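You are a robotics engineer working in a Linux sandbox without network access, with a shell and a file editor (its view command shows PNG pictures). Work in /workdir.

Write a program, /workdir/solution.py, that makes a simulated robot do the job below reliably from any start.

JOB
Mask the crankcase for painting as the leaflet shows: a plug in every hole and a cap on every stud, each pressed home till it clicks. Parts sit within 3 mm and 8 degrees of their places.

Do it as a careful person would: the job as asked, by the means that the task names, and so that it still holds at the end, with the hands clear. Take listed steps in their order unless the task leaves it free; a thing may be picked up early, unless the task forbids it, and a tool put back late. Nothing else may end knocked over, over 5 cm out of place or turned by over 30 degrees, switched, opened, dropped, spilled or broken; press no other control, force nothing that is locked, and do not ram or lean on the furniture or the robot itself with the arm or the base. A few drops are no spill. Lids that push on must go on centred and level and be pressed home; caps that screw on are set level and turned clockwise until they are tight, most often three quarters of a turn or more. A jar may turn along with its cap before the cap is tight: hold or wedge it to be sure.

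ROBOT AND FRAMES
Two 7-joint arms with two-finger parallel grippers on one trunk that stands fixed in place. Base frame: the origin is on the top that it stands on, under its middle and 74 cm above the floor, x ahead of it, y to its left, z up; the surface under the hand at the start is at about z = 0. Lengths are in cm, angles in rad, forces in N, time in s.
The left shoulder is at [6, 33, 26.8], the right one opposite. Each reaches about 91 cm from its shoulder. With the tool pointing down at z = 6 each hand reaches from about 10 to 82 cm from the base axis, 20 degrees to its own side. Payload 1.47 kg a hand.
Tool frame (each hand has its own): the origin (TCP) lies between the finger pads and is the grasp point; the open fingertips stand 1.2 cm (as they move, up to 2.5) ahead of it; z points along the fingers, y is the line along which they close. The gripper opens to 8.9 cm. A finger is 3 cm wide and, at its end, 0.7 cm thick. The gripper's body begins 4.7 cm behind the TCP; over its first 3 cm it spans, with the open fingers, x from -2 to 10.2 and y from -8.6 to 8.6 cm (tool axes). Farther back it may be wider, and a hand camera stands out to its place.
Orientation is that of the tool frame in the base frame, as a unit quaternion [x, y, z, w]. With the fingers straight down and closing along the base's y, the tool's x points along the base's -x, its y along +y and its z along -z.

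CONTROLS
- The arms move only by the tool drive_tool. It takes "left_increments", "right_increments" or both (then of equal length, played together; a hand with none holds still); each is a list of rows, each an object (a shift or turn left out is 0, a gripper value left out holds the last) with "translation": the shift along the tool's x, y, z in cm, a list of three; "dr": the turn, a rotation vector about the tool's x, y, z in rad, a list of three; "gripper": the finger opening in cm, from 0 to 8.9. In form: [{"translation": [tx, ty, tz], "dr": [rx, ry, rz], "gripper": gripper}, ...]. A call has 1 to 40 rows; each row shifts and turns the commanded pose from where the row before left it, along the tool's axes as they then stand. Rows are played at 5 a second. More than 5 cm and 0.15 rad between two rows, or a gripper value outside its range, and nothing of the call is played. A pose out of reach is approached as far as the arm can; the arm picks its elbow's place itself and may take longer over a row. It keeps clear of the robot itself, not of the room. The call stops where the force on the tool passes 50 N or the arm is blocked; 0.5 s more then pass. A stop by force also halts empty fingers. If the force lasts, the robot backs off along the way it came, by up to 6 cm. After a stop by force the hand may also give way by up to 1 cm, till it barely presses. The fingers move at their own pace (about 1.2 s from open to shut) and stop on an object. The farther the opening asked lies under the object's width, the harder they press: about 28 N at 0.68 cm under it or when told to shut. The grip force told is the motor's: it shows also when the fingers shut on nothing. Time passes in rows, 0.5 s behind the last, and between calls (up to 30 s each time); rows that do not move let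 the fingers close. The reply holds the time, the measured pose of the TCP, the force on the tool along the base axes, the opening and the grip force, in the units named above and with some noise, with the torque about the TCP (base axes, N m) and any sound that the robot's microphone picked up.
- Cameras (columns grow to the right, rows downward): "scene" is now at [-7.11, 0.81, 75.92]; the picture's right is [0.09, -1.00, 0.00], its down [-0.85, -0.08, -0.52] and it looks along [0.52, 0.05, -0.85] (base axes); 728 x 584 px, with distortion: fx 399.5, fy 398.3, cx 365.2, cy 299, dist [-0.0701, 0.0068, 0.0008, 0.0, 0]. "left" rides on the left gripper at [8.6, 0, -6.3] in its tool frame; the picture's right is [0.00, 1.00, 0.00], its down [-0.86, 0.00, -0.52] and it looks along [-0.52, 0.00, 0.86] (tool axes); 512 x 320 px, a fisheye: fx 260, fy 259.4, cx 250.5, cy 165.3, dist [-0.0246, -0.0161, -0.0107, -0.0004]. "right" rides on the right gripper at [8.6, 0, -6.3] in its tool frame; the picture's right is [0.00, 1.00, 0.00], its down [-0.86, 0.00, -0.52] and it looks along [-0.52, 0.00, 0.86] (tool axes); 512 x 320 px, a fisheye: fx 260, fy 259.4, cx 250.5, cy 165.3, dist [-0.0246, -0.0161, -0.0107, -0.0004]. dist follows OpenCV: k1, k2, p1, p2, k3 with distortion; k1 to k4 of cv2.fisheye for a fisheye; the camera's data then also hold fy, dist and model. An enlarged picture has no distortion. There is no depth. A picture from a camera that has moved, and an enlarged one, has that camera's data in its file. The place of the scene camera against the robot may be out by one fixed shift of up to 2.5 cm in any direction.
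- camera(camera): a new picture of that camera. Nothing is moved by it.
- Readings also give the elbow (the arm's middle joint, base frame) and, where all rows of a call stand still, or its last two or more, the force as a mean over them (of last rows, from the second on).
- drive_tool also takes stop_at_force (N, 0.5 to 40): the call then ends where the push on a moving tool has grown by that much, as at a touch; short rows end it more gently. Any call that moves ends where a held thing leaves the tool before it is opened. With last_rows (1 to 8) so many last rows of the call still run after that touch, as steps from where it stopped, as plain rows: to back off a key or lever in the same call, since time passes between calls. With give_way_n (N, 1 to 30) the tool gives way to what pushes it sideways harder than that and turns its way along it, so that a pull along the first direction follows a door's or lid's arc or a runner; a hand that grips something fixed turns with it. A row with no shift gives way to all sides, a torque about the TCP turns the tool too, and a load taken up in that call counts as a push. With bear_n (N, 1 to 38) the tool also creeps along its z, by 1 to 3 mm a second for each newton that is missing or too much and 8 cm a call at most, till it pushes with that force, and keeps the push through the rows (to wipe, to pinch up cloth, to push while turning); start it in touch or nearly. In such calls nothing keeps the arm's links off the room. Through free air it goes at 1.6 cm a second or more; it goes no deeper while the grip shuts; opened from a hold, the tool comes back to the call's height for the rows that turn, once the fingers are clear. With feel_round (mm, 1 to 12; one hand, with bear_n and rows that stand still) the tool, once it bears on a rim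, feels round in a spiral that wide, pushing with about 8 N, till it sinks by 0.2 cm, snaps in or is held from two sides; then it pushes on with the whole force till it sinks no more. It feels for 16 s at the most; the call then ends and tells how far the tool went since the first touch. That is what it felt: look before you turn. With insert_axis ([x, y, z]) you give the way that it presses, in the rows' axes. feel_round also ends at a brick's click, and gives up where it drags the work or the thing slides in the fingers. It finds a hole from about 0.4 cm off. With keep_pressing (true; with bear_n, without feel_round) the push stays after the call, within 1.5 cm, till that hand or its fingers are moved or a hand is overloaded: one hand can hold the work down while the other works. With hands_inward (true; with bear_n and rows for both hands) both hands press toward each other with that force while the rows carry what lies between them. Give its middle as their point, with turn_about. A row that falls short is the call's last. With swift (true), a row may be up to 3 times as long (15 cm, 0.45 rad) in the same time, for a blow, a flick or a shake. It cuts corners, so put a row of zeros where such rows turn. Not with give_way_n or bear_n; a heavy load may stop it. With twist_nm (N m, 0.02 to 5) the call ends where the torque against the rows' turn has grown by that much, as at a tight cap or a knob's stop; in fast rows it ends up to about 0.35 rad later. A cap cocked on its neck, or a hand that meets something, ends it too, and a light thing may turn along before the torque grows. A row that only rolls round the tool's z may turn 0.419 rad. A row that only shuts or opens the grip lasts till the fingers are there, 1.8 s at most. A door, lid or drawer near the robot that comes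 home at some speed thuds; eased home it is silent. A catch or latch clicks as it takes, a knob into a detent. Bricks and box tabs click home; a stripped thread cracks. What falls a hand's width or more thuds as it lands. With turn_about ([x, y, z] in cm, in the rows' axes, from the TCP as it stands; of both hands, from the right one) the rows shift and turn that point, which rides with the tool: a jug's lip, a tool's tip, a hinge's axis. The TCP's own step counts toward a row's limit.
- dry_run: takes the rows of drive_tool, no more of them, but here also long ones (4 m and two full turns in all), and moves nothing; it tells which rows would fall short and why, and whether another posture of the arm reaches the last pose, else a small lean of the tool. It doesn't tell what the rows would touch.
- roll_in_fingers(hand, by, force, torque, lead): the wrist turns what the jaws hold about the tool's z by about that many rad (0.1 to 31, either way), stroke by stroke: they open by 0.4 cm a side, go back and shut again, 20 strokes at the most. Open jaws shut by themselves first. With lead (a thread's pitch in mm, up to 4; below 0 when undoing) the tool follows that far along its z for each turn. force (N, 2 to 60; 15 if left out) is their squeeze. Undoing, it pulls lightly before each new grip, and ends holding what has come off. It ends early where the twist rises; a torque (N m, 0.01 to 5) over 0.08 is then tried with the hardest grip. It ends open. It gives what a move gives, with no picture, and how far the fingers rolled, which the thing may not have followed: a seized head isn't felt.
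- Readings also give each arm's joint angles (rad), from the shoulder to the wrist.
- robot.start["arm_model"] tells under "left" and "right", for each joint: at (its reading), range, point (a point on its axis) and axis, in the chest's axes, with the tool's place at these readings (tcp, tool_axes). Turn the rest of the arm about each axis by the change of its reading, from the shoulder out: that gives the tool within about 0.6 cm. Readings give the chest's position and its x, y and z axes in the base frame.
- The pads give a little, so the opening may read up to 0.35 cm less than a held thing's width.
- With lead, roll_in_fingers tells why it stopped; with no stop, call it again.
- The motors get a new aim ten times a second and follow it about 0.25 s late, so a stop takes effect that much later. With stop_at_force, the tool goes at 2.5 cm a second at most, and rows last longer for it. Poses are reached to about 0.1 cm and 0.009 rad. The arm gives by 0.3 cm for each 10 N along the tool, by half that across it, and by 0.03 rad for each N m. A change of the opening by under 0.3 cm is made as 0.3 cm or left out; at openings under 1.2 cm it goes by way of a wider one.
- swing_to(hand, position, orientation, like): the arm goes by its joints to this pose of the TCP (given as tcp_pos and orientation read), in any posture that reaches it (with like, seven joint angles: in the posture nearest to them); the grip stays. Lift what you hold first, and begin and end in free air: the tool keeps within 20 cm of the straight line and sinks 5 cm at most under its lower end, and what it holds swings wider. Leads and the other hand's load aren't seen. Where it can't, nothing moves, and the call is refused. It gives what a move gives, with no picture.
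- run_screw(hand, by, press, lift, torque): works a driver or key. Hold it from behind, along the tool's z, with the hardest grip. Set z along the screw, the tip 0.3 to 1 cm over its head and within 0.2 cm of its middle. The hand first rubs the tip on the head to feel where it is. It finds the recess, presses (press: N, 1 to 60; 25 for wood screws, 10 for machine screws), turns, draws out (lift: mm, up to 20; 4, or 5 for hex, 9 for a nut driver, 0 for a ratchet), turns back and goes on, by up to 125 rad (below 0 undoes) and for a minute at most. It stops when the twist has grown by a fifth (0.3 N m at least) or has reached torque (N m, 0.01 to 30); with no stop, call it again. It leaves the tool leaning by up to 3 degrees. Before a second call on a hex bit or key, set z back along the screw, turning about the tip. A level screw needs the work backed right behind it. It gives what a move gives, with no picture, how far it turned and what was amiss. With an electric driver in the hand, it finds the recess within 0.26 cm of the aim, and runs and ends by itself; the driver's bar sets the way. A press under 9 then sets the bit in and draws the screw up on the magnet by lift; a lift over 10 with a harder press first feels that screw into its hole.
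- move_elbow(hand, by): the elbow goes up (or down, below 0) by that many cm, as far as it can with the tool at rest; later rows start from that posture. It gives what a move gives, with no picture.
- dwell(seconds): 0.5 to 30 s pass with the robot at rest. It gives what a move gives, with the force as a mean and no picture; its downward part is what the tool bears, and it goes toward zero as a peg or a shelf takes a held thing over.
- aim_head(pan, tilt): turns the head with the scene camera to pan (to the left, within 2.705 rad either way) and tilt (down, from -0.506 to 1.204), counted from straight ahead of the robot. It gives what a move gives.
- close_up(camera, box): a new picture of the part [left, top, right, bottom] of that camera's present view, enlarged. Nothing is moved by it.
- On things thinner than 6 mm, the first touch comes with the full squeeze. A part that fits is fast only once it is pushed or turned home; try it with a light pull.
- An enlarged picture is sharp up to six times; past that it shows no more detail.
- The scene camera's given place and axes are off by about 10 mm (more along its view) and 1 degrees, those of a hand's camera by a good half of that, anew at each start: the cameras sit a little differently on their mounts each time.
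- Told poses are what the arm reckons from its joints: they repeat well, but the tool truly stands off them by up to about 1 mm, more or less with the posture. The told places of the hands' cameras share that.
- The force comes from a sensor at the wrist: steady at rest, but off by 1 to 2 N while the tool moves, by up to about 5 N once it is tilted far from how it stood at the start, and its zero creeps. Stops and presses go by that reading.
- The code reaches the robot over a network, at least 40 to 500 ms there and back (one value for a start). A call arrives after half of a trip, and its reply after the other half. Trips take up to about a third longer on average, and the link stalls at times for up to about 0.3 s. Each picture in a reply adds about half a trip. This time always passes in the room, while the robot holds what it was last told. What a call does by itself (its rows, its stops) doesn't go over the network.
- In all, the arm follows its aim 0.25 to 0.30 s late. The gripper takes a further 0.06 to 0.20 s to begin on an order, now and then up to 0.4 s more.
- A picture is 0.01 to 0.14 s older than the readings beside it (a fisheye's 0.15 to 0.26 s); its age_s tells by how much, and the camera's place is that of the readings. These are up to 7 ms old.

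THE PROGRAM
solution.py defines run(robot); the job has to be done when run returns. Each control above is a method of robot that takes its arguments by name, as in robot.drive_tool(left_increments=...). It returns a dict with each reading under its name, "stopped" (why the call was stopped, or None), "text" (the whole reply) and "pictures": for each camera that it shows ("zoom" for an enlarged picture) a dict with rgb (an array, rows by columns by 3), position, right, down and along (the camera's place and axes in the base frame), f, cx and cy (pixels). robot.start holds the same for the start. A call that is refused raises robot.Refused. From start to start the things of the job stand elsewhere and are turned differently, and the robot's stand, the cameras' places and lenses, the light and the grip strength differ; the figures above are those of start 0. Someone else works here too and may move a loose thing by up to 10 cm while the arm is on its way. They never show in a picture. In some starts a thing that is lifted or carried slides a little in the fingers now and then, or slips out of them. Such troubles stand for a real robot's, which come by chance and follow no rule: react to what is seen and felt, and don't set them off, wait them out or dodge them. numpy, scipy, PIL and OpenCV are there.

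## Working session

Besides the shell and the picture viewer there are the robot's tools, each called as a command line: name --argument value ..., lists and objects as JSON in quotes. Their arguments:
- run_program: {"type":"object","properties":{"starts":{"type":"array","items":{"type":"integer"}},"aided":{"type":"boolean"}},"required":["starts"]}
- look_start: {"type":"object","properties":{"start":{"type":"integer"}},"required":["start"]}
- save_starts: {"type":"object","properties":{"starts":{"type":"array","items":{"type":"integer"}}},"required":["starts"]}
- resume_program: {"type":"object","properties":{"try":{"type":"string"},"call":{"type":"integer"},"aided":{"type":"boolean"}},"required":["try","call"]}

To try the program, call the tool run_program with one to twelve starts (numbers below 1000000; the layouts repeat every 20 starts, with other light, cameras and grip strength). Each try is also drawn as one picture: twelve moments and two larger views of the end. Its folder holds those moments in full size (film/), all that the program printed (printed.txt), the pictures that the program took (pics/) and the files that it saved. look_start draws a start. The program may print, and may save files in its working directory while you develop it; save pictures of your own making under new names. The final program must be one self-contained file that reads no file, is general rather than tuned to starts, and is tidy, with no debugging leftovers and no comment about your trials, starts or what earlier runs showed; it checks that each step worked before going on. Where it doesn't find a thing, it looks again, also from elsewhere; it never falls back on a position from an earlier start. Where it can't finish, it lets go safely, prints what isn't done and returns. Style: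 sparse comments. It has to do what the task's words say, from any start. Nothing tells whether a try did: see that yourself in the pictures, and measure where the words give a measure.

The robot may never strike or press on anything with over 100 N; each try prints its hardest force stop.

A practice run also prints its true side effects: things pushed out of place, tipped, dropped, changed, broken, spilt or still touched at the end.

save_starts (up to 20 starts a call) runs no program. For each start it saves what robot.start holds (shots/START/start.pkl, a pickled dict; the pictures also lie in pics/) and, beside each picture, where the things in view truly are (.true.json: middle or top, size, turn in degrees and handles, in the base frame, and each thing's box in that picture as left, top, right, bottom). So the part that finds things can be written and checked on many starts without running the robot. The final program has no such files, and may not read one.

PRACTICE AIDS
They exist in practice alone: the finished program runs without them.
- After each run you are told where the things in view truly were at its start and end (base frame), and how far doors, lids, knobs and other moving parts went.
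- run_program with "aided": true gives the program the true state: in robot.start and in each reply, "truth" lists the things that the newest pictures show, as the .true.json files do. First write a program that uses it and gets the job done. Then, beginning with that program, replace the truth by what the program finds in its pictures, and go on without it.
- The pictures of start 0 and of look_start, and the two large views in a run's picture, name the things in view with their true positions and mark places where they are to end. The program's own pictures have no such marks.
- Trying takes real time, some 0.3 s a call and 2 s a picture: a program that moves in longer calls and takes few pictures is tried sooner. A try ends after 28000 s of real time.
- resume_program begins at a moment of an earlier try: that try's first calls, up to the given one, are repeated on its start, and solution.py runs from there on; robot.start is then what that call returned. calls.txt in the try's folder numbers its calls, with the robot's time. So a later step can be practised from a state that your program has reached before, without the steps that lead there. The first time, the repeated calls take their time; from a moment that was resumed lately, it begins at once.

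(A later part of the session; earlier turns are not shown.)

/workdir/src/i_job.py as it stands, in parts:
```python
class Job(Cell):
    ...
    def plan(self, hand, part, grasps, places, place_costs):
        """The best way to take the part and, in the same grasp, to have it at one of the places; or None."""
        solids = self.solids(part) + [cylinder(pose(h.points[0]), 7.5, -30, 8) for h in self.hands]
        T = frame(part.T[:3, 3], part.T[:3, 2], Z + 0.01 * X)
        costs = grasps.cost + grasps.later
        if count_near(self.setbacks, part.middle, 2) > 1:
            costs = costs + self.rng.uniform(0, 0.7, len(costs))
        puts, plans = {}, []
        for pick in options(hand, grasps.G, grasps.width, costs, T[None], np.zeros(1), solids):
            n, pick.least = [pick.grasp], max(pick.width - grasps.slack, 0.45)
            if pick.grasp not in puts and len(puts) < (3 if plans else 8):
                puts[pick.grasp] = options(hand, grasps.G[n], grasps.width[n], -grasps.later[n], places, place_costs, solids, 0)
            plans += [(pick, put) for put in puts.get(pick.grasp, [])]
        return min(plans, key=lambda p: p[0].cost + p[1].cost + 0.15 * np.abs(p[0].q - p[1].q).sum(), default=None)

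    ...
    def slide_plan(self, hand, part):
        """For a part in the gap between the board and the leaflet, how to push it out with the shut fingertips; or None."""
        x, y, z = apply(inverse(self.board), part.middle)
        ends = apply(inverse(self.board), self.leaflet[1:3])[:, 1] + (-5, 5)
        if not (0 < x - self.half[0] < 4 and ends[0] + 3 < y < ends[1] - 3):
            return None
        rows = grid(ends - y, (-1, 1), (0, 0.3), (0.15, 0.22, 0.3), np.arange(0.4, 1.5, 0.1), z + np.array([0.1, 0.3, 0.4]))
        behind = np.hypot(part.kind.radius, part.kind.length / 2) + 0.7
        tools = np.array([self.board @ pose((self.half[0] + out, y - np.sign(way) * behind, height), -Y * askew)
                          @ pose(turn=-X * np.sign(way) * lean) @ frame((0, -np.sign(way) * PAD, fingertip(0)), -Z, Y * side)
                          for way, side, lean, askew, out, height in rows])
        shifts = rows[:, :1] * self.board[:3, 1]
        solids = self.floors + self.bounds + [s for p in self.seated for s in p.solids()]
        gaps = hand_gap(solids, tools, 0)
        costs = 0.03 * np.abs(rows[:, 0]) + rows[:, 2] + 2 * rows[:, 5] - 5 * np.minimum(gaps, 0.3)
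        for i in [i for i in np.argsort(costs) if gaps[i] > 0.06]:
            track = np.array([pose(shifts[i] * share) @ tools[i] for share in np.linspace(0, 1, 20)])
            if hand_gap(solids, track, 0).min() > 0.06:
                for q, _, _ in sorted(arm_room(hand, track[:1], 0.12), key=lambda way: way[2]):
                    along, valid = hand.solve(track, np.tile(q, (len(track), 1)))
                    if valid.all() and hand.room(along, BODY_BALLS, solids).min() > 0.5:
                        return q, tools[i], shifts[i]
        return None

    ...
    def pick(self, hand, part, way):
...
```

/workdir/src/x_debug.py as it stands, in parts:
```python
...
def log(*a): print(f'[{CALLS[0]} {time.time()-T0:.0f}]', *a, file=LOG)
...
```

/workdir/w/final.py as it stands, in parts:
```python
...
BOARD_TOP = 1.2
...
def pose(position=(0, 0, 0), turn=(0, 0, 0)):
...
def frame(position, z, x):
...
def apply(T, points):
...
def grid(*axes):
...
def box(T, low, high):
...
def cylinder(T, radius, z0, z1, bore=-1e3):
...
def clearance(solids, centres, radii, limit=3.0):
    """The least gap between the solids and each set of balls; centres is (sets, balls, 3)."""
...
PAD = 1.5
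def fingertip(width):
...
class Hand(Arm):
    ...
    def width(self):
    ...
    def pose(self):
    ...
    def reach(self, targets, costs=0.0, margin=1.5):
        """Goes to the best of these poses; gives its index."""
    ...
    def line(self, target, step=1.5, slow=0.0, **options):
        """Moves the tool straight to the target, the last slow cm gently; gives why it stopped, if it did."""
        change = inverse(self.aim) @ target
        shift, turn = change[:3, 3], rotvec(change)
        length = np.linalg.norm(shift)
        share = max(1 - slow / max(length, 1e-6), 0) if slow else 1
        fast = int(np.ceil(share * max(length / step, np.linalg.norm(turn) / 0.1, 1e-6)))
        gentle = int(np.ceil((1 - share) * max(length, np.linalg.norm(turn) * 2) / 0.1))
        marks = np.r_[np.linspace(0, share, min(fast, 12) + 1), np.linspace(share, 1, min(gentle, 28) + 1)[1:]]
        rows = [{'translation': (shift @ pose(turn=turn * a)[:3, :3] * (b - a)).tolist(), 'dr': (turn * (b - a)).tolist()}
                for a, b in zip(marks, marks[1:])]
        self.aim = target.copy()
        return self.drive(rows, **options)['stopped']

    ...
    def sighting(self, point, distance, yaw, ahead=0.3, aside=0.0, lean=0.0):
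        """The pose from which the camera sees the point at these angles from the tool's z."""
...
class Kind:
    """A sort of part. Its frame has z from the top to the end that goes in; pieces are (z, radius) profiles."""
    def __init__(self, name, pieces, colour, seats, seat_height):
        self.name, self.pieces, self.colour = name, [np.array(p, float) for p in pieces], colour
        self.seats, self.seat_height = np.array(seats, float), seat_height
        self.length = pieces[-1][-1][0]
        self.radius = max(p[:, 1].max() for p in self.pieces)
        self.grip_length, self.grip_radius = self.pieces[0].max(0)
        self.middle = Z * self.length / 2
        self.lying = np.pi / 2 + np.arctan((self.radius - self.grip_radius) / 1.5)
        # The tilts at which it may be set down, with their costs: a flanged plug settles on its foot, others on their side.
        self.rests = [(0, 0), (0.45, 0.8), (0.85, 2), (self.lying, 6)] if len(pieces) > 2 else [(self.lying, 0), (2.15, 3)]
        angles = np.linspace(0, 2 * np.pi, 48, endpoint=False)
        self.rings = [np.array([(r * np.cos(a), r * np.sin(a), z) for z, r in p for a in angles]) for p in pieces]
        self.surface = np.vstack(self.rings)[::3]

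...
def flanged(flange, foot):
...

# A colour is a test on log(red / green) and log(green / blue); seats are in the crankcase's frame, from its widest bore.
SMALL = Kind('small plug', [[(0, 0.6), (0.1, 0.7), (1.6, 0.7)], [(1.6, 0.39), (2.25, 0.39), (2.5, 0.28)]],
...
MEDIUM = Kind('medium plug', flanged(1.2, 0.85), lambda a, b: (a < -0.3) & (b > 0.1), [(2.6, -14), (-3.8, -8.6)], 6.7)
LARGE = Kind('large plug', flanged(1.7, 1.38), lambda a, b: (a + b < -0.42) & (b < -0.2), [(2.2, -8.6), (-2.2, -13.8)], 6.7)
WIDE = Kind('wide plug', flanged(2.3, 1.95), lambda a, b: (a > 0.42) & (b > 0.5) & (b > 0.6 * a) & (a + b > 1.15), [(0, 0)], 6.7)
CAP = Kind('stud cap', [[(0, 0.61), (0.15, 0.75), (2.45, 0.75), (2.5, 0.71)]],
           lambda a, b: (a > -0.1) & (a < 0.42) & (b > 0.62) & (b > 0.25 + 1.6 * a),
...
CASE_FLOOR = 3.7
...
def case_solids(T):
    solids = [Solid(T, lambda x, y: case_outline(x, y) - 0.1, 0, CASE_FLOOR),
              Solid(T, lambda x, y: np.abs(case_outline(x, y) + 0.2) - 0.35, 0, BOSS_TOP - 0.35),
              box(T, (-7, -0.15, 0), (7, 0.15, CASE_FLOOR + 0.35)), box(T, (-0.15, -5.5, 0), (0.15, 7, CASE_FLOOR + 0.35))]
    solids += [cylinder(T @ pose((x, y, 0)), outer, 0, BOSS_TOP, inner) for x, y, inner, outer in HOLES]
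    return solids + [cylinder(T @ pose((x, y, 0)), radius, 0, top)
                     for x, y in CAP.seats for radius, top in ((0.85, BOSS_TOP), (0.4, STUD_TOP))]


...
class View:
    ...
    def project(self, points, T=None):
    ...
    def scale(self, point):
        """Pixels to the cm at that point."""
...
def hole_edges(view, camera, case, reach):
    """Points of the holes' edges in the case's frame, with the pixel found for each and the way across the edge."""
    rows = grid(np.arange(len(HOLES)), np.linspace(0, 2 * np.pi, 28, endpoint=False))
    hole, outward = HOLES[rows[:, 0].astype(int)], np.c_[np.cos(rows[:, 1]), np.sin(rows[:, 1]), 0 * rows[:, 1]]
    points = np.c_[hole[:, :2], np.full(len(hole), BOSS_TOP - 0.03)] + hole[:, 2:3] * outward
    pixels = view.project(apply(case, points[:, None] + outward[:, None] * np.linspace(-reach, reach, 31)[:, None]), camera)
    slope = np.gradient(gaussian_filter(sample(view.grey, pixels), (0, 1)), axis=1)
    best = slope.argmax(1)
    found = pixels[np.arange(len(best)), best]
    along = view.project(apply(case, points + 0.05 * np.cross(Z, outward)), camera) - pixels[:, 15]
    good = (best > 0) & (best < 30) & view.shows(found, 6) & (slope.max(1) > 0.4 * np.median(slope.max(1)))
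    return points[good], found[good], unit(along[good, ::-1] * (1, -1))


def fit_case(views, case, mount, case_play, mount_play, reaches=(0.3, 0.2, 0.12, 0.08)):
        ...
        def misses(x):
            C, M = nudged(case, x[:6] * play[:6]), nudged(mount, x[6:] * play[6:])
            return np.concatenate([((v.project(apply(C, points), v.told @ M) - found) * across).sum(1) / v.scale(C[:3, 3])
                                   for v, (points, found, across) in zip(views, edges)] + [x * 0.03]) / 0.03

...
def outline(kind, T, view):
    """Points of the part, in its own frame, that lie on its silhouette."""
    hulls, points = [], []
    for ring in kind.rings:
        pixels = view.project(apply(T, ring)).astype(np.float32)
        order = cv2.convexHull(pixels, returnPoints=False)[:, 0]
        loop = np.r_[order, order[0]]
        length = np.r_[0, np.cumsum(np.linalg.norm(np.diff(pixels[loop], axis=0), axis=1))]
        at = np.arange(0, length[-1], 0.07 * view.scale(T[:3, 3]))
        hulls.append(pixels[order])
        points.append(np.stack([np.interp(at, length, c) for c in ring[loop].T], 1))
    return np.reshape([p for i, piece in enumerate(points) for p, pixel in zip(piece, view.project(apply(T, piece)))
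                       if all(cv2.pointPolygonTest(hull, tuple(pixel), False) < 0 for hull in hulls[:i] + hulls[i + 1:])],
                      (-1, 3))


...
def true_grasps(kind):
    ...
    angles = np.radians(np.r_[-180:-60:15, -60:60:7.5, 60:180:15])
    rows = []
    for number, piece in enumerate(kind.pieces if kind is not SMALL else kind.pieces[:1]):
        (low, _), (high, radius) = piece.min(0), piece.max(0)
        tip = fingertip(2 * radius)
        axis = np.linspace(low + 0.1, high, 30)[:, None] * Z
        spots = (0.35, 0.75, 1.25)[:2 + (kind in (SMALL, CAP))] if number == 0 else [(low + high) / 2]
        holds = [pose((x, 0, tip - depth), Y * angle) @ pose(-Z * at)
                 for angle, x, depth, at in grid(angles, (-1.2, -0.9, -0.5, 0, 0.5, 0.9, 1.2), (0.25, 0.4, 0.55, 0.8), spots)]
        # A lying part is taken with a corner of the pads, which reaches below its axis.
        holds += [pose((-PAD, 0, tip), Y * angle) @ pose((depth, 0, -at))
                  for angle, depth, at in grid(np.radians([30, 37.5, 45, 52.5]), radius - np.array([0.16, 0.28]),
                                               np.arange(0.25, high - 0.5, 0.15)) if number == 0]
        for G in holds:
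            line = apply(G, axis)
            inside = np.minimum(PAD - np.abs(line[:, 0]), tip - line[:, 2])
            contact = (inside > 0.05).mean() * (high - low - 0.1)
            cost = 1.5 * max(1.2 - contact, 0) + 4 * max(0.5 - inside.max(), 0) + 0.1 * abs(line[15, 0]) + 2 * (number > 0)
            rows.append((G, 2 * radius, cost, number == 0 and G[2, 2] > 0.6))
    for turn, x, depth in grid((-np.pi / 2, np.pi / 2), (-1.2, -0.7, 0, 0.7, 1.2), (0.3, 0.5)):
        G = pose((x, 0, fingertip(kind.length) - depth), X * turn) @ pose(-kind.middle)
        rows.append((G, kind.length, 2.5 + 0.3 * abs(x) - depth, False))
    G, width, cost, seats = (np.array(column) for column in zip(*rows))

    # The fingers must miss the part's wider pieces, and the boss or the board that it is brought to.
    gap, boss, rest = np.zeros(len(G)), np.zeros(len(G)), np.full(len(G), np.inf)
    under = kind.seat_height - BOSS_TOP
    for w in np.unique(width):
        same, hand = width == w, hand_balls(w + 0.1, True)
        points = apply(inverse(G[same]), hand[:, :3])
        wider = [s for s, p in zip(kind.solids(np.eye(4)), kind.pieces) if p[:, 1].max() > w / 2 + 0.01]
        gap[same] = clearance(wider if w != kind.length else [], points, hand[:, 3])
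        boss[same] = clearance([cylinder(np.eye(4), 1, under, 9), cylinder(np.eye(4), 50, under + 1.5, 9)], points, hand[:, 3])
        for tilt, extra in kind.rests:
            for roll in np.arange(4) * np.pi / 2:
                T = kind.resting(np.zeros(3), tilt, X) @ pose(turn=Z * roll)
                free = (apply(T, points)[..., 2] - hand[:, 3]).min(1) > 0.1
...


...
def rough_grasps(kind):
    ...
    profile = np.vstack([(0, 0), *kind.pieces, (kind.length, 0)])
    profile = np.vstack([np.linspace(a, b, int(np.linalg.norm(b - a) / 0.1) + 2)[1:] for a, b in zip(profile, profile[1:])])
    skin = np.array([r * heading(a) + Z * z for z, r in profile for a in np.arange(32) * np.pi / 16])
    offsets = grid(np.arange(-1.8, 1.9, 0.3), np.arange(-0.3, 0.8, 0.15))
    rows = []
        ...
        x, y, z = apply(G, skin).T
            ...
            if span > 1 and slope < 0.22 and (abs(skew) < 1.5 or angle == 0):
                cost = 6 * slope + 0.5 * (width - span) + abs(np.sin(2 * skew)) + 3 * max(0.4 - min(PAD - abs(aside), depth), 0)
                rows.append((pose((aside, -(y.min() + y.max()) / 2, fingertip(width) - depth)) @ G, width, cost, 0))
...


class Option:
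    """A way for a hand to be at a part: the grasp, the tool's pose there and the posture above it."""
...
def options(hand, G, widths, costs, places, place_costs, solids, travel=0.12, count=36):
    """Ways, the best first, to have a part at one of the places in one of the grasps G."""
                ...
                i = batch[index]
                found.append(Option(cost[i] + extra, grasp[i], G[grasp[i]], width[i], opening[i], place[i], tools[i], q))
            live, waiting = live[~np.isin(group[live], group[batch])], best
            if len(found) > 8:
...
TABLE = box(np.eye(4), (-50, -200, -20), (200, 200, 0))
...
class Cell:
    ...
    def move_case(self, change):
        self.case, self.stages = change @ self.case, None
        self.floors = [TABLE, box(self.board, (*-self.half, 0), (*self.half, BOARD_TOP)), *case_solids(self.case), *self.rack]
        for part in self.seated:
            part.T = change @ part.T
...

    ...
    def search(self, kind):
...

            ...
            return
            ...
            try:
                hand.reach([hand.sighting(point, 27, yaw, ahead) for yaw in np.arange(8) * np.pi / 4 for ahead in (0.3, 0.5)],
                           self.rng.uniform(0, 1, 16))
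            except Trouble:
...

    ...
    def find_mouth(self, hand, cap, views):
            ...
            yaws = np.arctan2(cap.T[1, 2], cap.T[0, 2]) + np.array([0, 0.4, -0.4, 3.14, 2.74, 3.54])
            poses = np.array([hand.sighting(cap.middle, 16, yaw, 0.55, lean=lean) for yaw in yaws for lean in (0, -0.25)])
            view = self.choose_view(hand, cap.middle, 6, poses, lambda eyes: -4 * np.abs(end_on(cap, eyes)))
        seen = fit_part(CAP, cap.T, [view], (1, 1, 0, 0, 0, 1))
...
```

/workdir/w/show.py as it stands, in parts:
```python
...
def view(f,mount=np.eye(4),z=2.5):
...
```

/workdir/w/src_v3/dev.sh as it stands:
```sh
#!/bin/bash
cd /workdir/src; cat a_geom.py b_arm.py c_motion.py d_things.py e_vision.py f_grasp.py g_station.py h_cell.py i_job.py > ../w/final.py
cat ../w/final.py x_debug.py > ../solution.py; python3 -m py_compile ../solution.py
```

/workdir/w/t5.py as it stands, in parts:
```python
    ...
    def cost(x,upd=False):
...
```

```bash
cd /workdir/src; cp ../w/final.py ../w/final_before_wrap.py; ./dev.sh; cp ../w/final.py ../w/final_before_wrap.py
cat > ../w/wrap.py <<'EOF'
import re
def sub(f, a, b):
    s = open(f).read()
    assert s.count(a) == 1, (f, a, s.count(a))
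    open(f, 'w').write(s.replace(a, b))

sub('c_motion.py', """        rows = [{'translation': (shift @ pose(turn=turn * a)[:3, :3] * (b - a)).tolist(), 'dr': (turn * (b - a)).tolist()}
                for a, b in zip(marks, marks[1:])]""",
"""        rows = [{'translation': (shift @ pose(turn=turn * a)[:3, :3] * (b - a)).tolist(),
                 'dr': (turn * (b - a)).tolist()} for a, b in zip(marks, marks[1:])]""")
sub('d_things.py', """        # The tilts at which it may be set down, with their costs: a flanged plug settles on its foot, others on their side.
        self.rests = [(0, 0), (0.45, 0.8), (0.85, 2), (self.lying, 6)] if len(pieces) > 2 else [(self.lying, 0), (2.15, 3)]""",
"""        # The tilts at which it may be set down, with their costs: a flanged plug settles on its foot, others lie.
        self.rests = ([(0, 0), (0.45, 0.8), (0.85, 2), (self.lying, 6)] if len(pieces) > 2
                      else [(self.lying, 0), (2.15, 3)])""")
sub('d_things.py', """# A colour is a test on log(red / green) and log(green / blue); seats are in the crankcase's frame, from its widest bore.""",
"""# A colour is a test on log(red / green) and log(green / blue). Seats are counted from the crankcase's widest bore.""")
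sub('d_things.py', """LARGE = Kind('large plug', flanged(1.7, 1.38), lambda a, b: (a + b < -0.42) & (b < -0.2), [(2.2, -8.6), (-2.2, -13.8)], 6.7)""",
"""LARGE = Kind('large plug', flanged(1.7, 1.38), lambda a, b: (a + b < -0.42) & (b < -0.2),
             [(2.2, -8.6), (-2.2, -13.8)], 6.7)""")
sub('d_things.py', """WIDE = Kind('wide plug', flanged(2.3, 1.95), lambda a, b: (a > 0.42) & (b > 0.5) & (b > 0.6 * a) & (a + b > 1.15), [(0, 0)], 6.7)""",
"""WIDE = Kind('wide plug', flanged(2.3, 1.95), lambda a, b: (a > 0.42) & (b > 0.5) & (b > 0.6 * a) & (a + b > 1.15),
            [(0, 0)], 6.7)""")
sub('d_things.py', """              box(T, (-7, -0.15, 0), (7, 0.15, CASE_FLOOR + 0.35)), box(T, (-0.15, -5.5, 0), (0.15, 7, CASE_FLOOR + 0.35))]""",
"""              box(T, (-7, -0.15, 0), (7, 0.15, CASE_FLOOR + 0.35)),
              box(T, (-0.15, -5.5, 0), (0.15, 7, CASE_FLOOR + 0.35))]""")
sub('e_vision.py', """    pixels = view.project(apply(case, points[:, None] + outward[:, None] * np.linspace(-reach, reach, 31)[:, None]), camera)""",
"""    spokes = points[:, None] + outward[:, None] * np.linspace(-reach, reach, 31)[:, None]
    pixels = view.project(apply(case, spokes), camera)""")
sub('e_vision.py', """            return np.concatenate([((v.project(apply(C, points), v.told @ M) - found) * across).sum(1) / v.scale(C[:3, 3])
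                                   for v, (points, found, across) in zip(views, edges)] + [x * 0.03]) / 0.03""",
"""            offsets = [((v.project(apply(C, points), v.told @ M) - found) * across).sum(1) / v.scale(C[:3, 3])
                       for v, (points, found, across) in zip(views, edges)]
            return np.concatenate(offsets + [x * 0.03]) / 0.03""")
sub('e_vision.py', """    return np.reshape([p for i, piece in enumerate(points) for p, pixel in zip(piece, view.project(apply(T, piece)))
                       if all(cv2.pointPolygonTest(hull, tuple(pixel), False) < 0 for hull in hulls[:i] + hulls[i + 1:])],
                      (-1, 3))""",
"""    outer = [p for i, piece in enumerate(points) for p, pixel in zip(piece, view.project(apply(T, piece)))
             if all(cv2.pointPolygonTest(hull, tuple(pixel), False) < 0 for hull in hulls[:i] + hulls[i + 1:])]
    return np.reshape(outer, (-1, 3))""")
sub('f_grasp.py', """                 for angle, x, depth, at in grid(angles, (-1.2, -0.9, -0.5, 0, 0.5, 0.9, 1.2), (0.25, 0.4, 0.55, 0.8), spots)]""",
"""                 for angle, x, depth, at in grid(angles, (-1.2, -0.9, -0.5, 0, 0.5, 0.9, 1.2),
                                                 (0.25, 0.4, 0.55, 0.8), spots)]""")
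sub('f_grasp.py', """            cost = 1.5 * max(1.2 - contact, 0) + 4 * max(0.5 - inside.max(), 0) + 0.1 * abs(line[15, 0]) + 2 * (number > 0)""",
"""            cost = (1.5 * max(1.2 - contact, 0) + 4 * max(0.5 - inside.max(), 0) + 0.1 * abs(line[15, 0])
                    + 2 * (number > 0))""")
sub('f_grasp.py', """        boss[same] = clearance([cylinder(np.eye(4), 1, under, 9), cylinder(np.eye(4), 50, under + 1.5, 9)], points, hand[:, 3])""",
"""        boss[same] = clearance([cylinder(np.eye(4), 1, under, 9), cylinder(np.eye(4), 50, under + 1.5, 9)],
                               points, hand[:, 3])""")
sub('f_grasp.py', """    profile = np.vstack([np.linspace(a, b, int(np.linalg.norm(b - a) / 0.1) + 2)[1:] for a, b in zip(profile, profile[1:])])""",
"""    profile = np.vstack([np.linspace(a, b, int(np.linalg.norm(b - a) / 0.1) + 2)[1:]
                         for a, b in zip(profile, profile[1:])])""")
sub('f_grasp.py', """                cost = 6 * slope + 0.5 * (width - span) + abs(np.sin(2 * skew)) + 3 * max(0.4 - min(PAD - abs(aside), depth), 0)""",
"""                cost = (6 * slope + 0.5 * (width - span) + abs(np.sin(2 * skew))
                        + 3 * max(0.4 - min(PAD - abs(aside), depth), 0))""")
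sub('f_grasp.py', """                found.append(Option(cost[i] + extra, grasp[i], G[grasp[i]], width[i], opening[i], place[i], tools[i], q))""",
"""                found.append(Option(cost[i] + extra, grasp[i], G[grasp[i]], width[i], opening[i], place[i],
                                    tools[i], q))""")
sub('h_cell.py', """        self.floors = [TABLE, box(self.board, (*-self.half, 0), (*self.half, BOARD_TOP)), *case_solids(self.case), *self.rack]""",
"""        self.floors = [TABLE, box(self.board, (*-self.half, 0), (*self.half, BOARD_TOP)), *case_solids(self.case),
                       *self.rack]""")
sub('h_cell.py', """                hand.reach([hand.sighting(point, 27, yaw, ahead) for yaw in np.arange(8) * np.pi / 4 for ahead in (0.3, 0.5)],
                           self.rng.uniform(0, 1, 16))""",
"""                hand.reach([hand.sighting(point, 27, yaw, ahead) for yaw in np.arange(8) * np.pi / 4
                            for ahead in (0.3, 0.5)], self.rng.uniform(0, 1, 16))""")
sub('h_cell.py', """            poses = np.array([hand.sighting(cap.middle, 16, yaw, 0.55, lean=lean) for yaw in yaws for lean in (0, -0.25)])""",
"""            poses = np.array([hand.sighting(cap.middle, 16, yaw, 0.55, lean=lean)
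                              for yaw in yaws for lean in (0, -0.25)])""")
sub('i_job.py', """                puts[pick.grasp] = options(hand, grasps.G[n], grasps.width[n], -grasps.later[n], places, place_costs, solids, 0)""",
"""                puts[pick.grasp] = options(hand, grasps.G[n], grasps.width[n], -grasps.later[n], places, place_costs,
                                           solids, 0)""")
sub('i_job.py', '''"""For a part in the gap between the board and the leaflet, how to push it out with the shut fingertips; or None."""''',
'''"""How to push a part out of the gap between the board and the leaflet with the shut fingertips; or None."""''')
sub('i_job.py', """        rows = grid(ends - y, (-1, 1), (0, 0.3), (0.15, 0.22, 0.3), np.arange(0.4, 1.5, 0.1), z + np.array([0.1, 0.3, 0.4]))""",
"""        rows = grid(ends - y, (-1, 1), (0, 0.3), (0.15, 0.22, 0.3), np.arange(0.4, 1.5, 0.1),
                    z + np.array([0.1, 0.3, 0.4]))""")
sub('i_job.py', """                          @ pose(turn=-X * np.sign(way) * lean) @ frame((0, -np.sign(way) * PAD, fingertip(0)), -Z, Y * side)""",
"""                          @ pose(turn=-X * np.sign(way) * lean)
                          @ frame((0, -np.sign(way) * PAD, fingertip(0)), -Z, Y * side)""")
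EOF
python3 ../w/wrap.py
for f in a_geom b_arm c_motion d_things e_vision f_grasp g_station h_cell; do python3 - <<EOF
s=open('$f.py').read().rstrip('\n')+'\n\n\n'
open('$f.py','w').write(s)
EOF
done
./dev.sh; awk 'length>120 {print FILENAME": "FNR": "length}' ../w/final.py
python3 - <<'EOF'
import ast, difflib
a=ast.unparse(ast.parse(open('/workdir/w/final_before_wrap.py').read())).split('\n')
b=ast.unparse(ast.parse(open('/workdir/w/final.py').read())).split('\n')
print('\n'.join(l for l in difflib.unified_diff(a,b,lineterm='',n=0)))
EOF
grep -n -B3 -E '^(def|class) ' ../w/final.py | awk 'NR<0'; python3 -m pyflakes ../w/final.py 2>&1 | head; python3 -m pycodestyle --max-line-length=120 ../w/final.py 2>&1 | head
python3 - <<'EOF'
import re
s=open('/workdir/w/final.py').read()
print(len(re.findall(r'\n\n\n\n',s)), [m.start() for m in re.finditer(r'[^\n]\n\n?(def|class) ',s)])
EOF
```

```text
--- 
+++ 
@@ -540 +540,2 @@
-    pixels = view.project(apply(case, points[:, None] + outward[:, None] * np.linspace(-reach, reach, 31)[:, None]), camera)
+    spokes = points[:, None] + outward[:, None] * np.linspace(-reach, reach, 31)[:, None]
+    pixels = view.project(apply(case, spokes), camera)
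@@ -557 +558,2 @@
-            return np.concatenate([((v.project(apply(C, points), v.told @ M) - found) * across).sum(1) / v.scale(C[:3, 3]) for v, (points, found, across) in zip(views, edges)] + [x * 0.03]) / 0.03
+            offsets = [((v.project(apply(C, points), v.told @ M) - found) * across).sum(1) / v.scale(C[:3, 3]) for v, (points, found, across) in zip(views, edges)]
+            return np.concatenate(offsets + [x * 0.03]) / 0.03
@@ -608 +610,2 @@
-    return np.reshape([p for i, piece in enumerate(points) for p, pixel in zip(piece, view.project(apply(T, piece))) if all((cv2.pointPolygonTest(hull, tuple(pixel), False) < 0 for hull in hulls[:i] + hulls[i + 1:]))], (-1, 3))
+    outer = [p for i, piece in enumerate(points) for p, pixel in zip(piece, view.project(apply(T, piece))) if all((cv2.pointPolygonTest(hull, tuple(pixel), False) < 0 for hull in hulls[:i] + hulls[i + 1:]))]
+    return np.reshape(outer, (-1, 3))
@@ -1212 +1215 @@
-        """For a part in the gap between the board and the leaflet, how to push it out with the shut fingertips; or None."""
+        """How to push a part out of the gap between the board and the leaflet with the shut fingertips; or None."""
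python3.13: No module named pyflakes
python3.13: No module named pycodestyle
0 [39293, 42492]
```

```bash
cd /workdir; cp w/final.py solution.py; ls hook.py resume.txt 2>&1; grep -nE "open\(|pickle|truth|debug|import " solution.py; tail -20 solution.py; md5sum solution.py
```

```text
ls: cannot access 'hook.py': No such file or directory
ls: cannot access 'resume.txt': No such file or directory
2:from contextlib import suppress
3:from functools import cache
5:import cv2
6:import numpy as np
7:from scipy.ndimage import gaussian_filter, map_coordinates
8:from scipy.optimize import least_squares
9:from scipy.spatial.transform import Rotation
            hand.hold(None)
            if hand.width < 1.8:
                hand.grip(3)


def run(robot):
    job = Job(robot)
    try:
        job.set_up()
        job.mask()
    except Trouble as trouble:
        print(f'Stopped: {trouble}')
    try:
        job.put_back()
        for hand in job.hands:
            job.park(hand)
    except Trouble as trouble:
        print(f'The arms are not parked: {trouble}')
    missing = [f'{len(seats)} x {kind.name}' for kind, seats in job.open_seats.items() if seats]
    print('Not fitted: ' + ', '.join(missing) if missing else 'Every plug and cap is home.')
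03231c31cc3ea625e83c12ac8f0f89c3  solution.py
```

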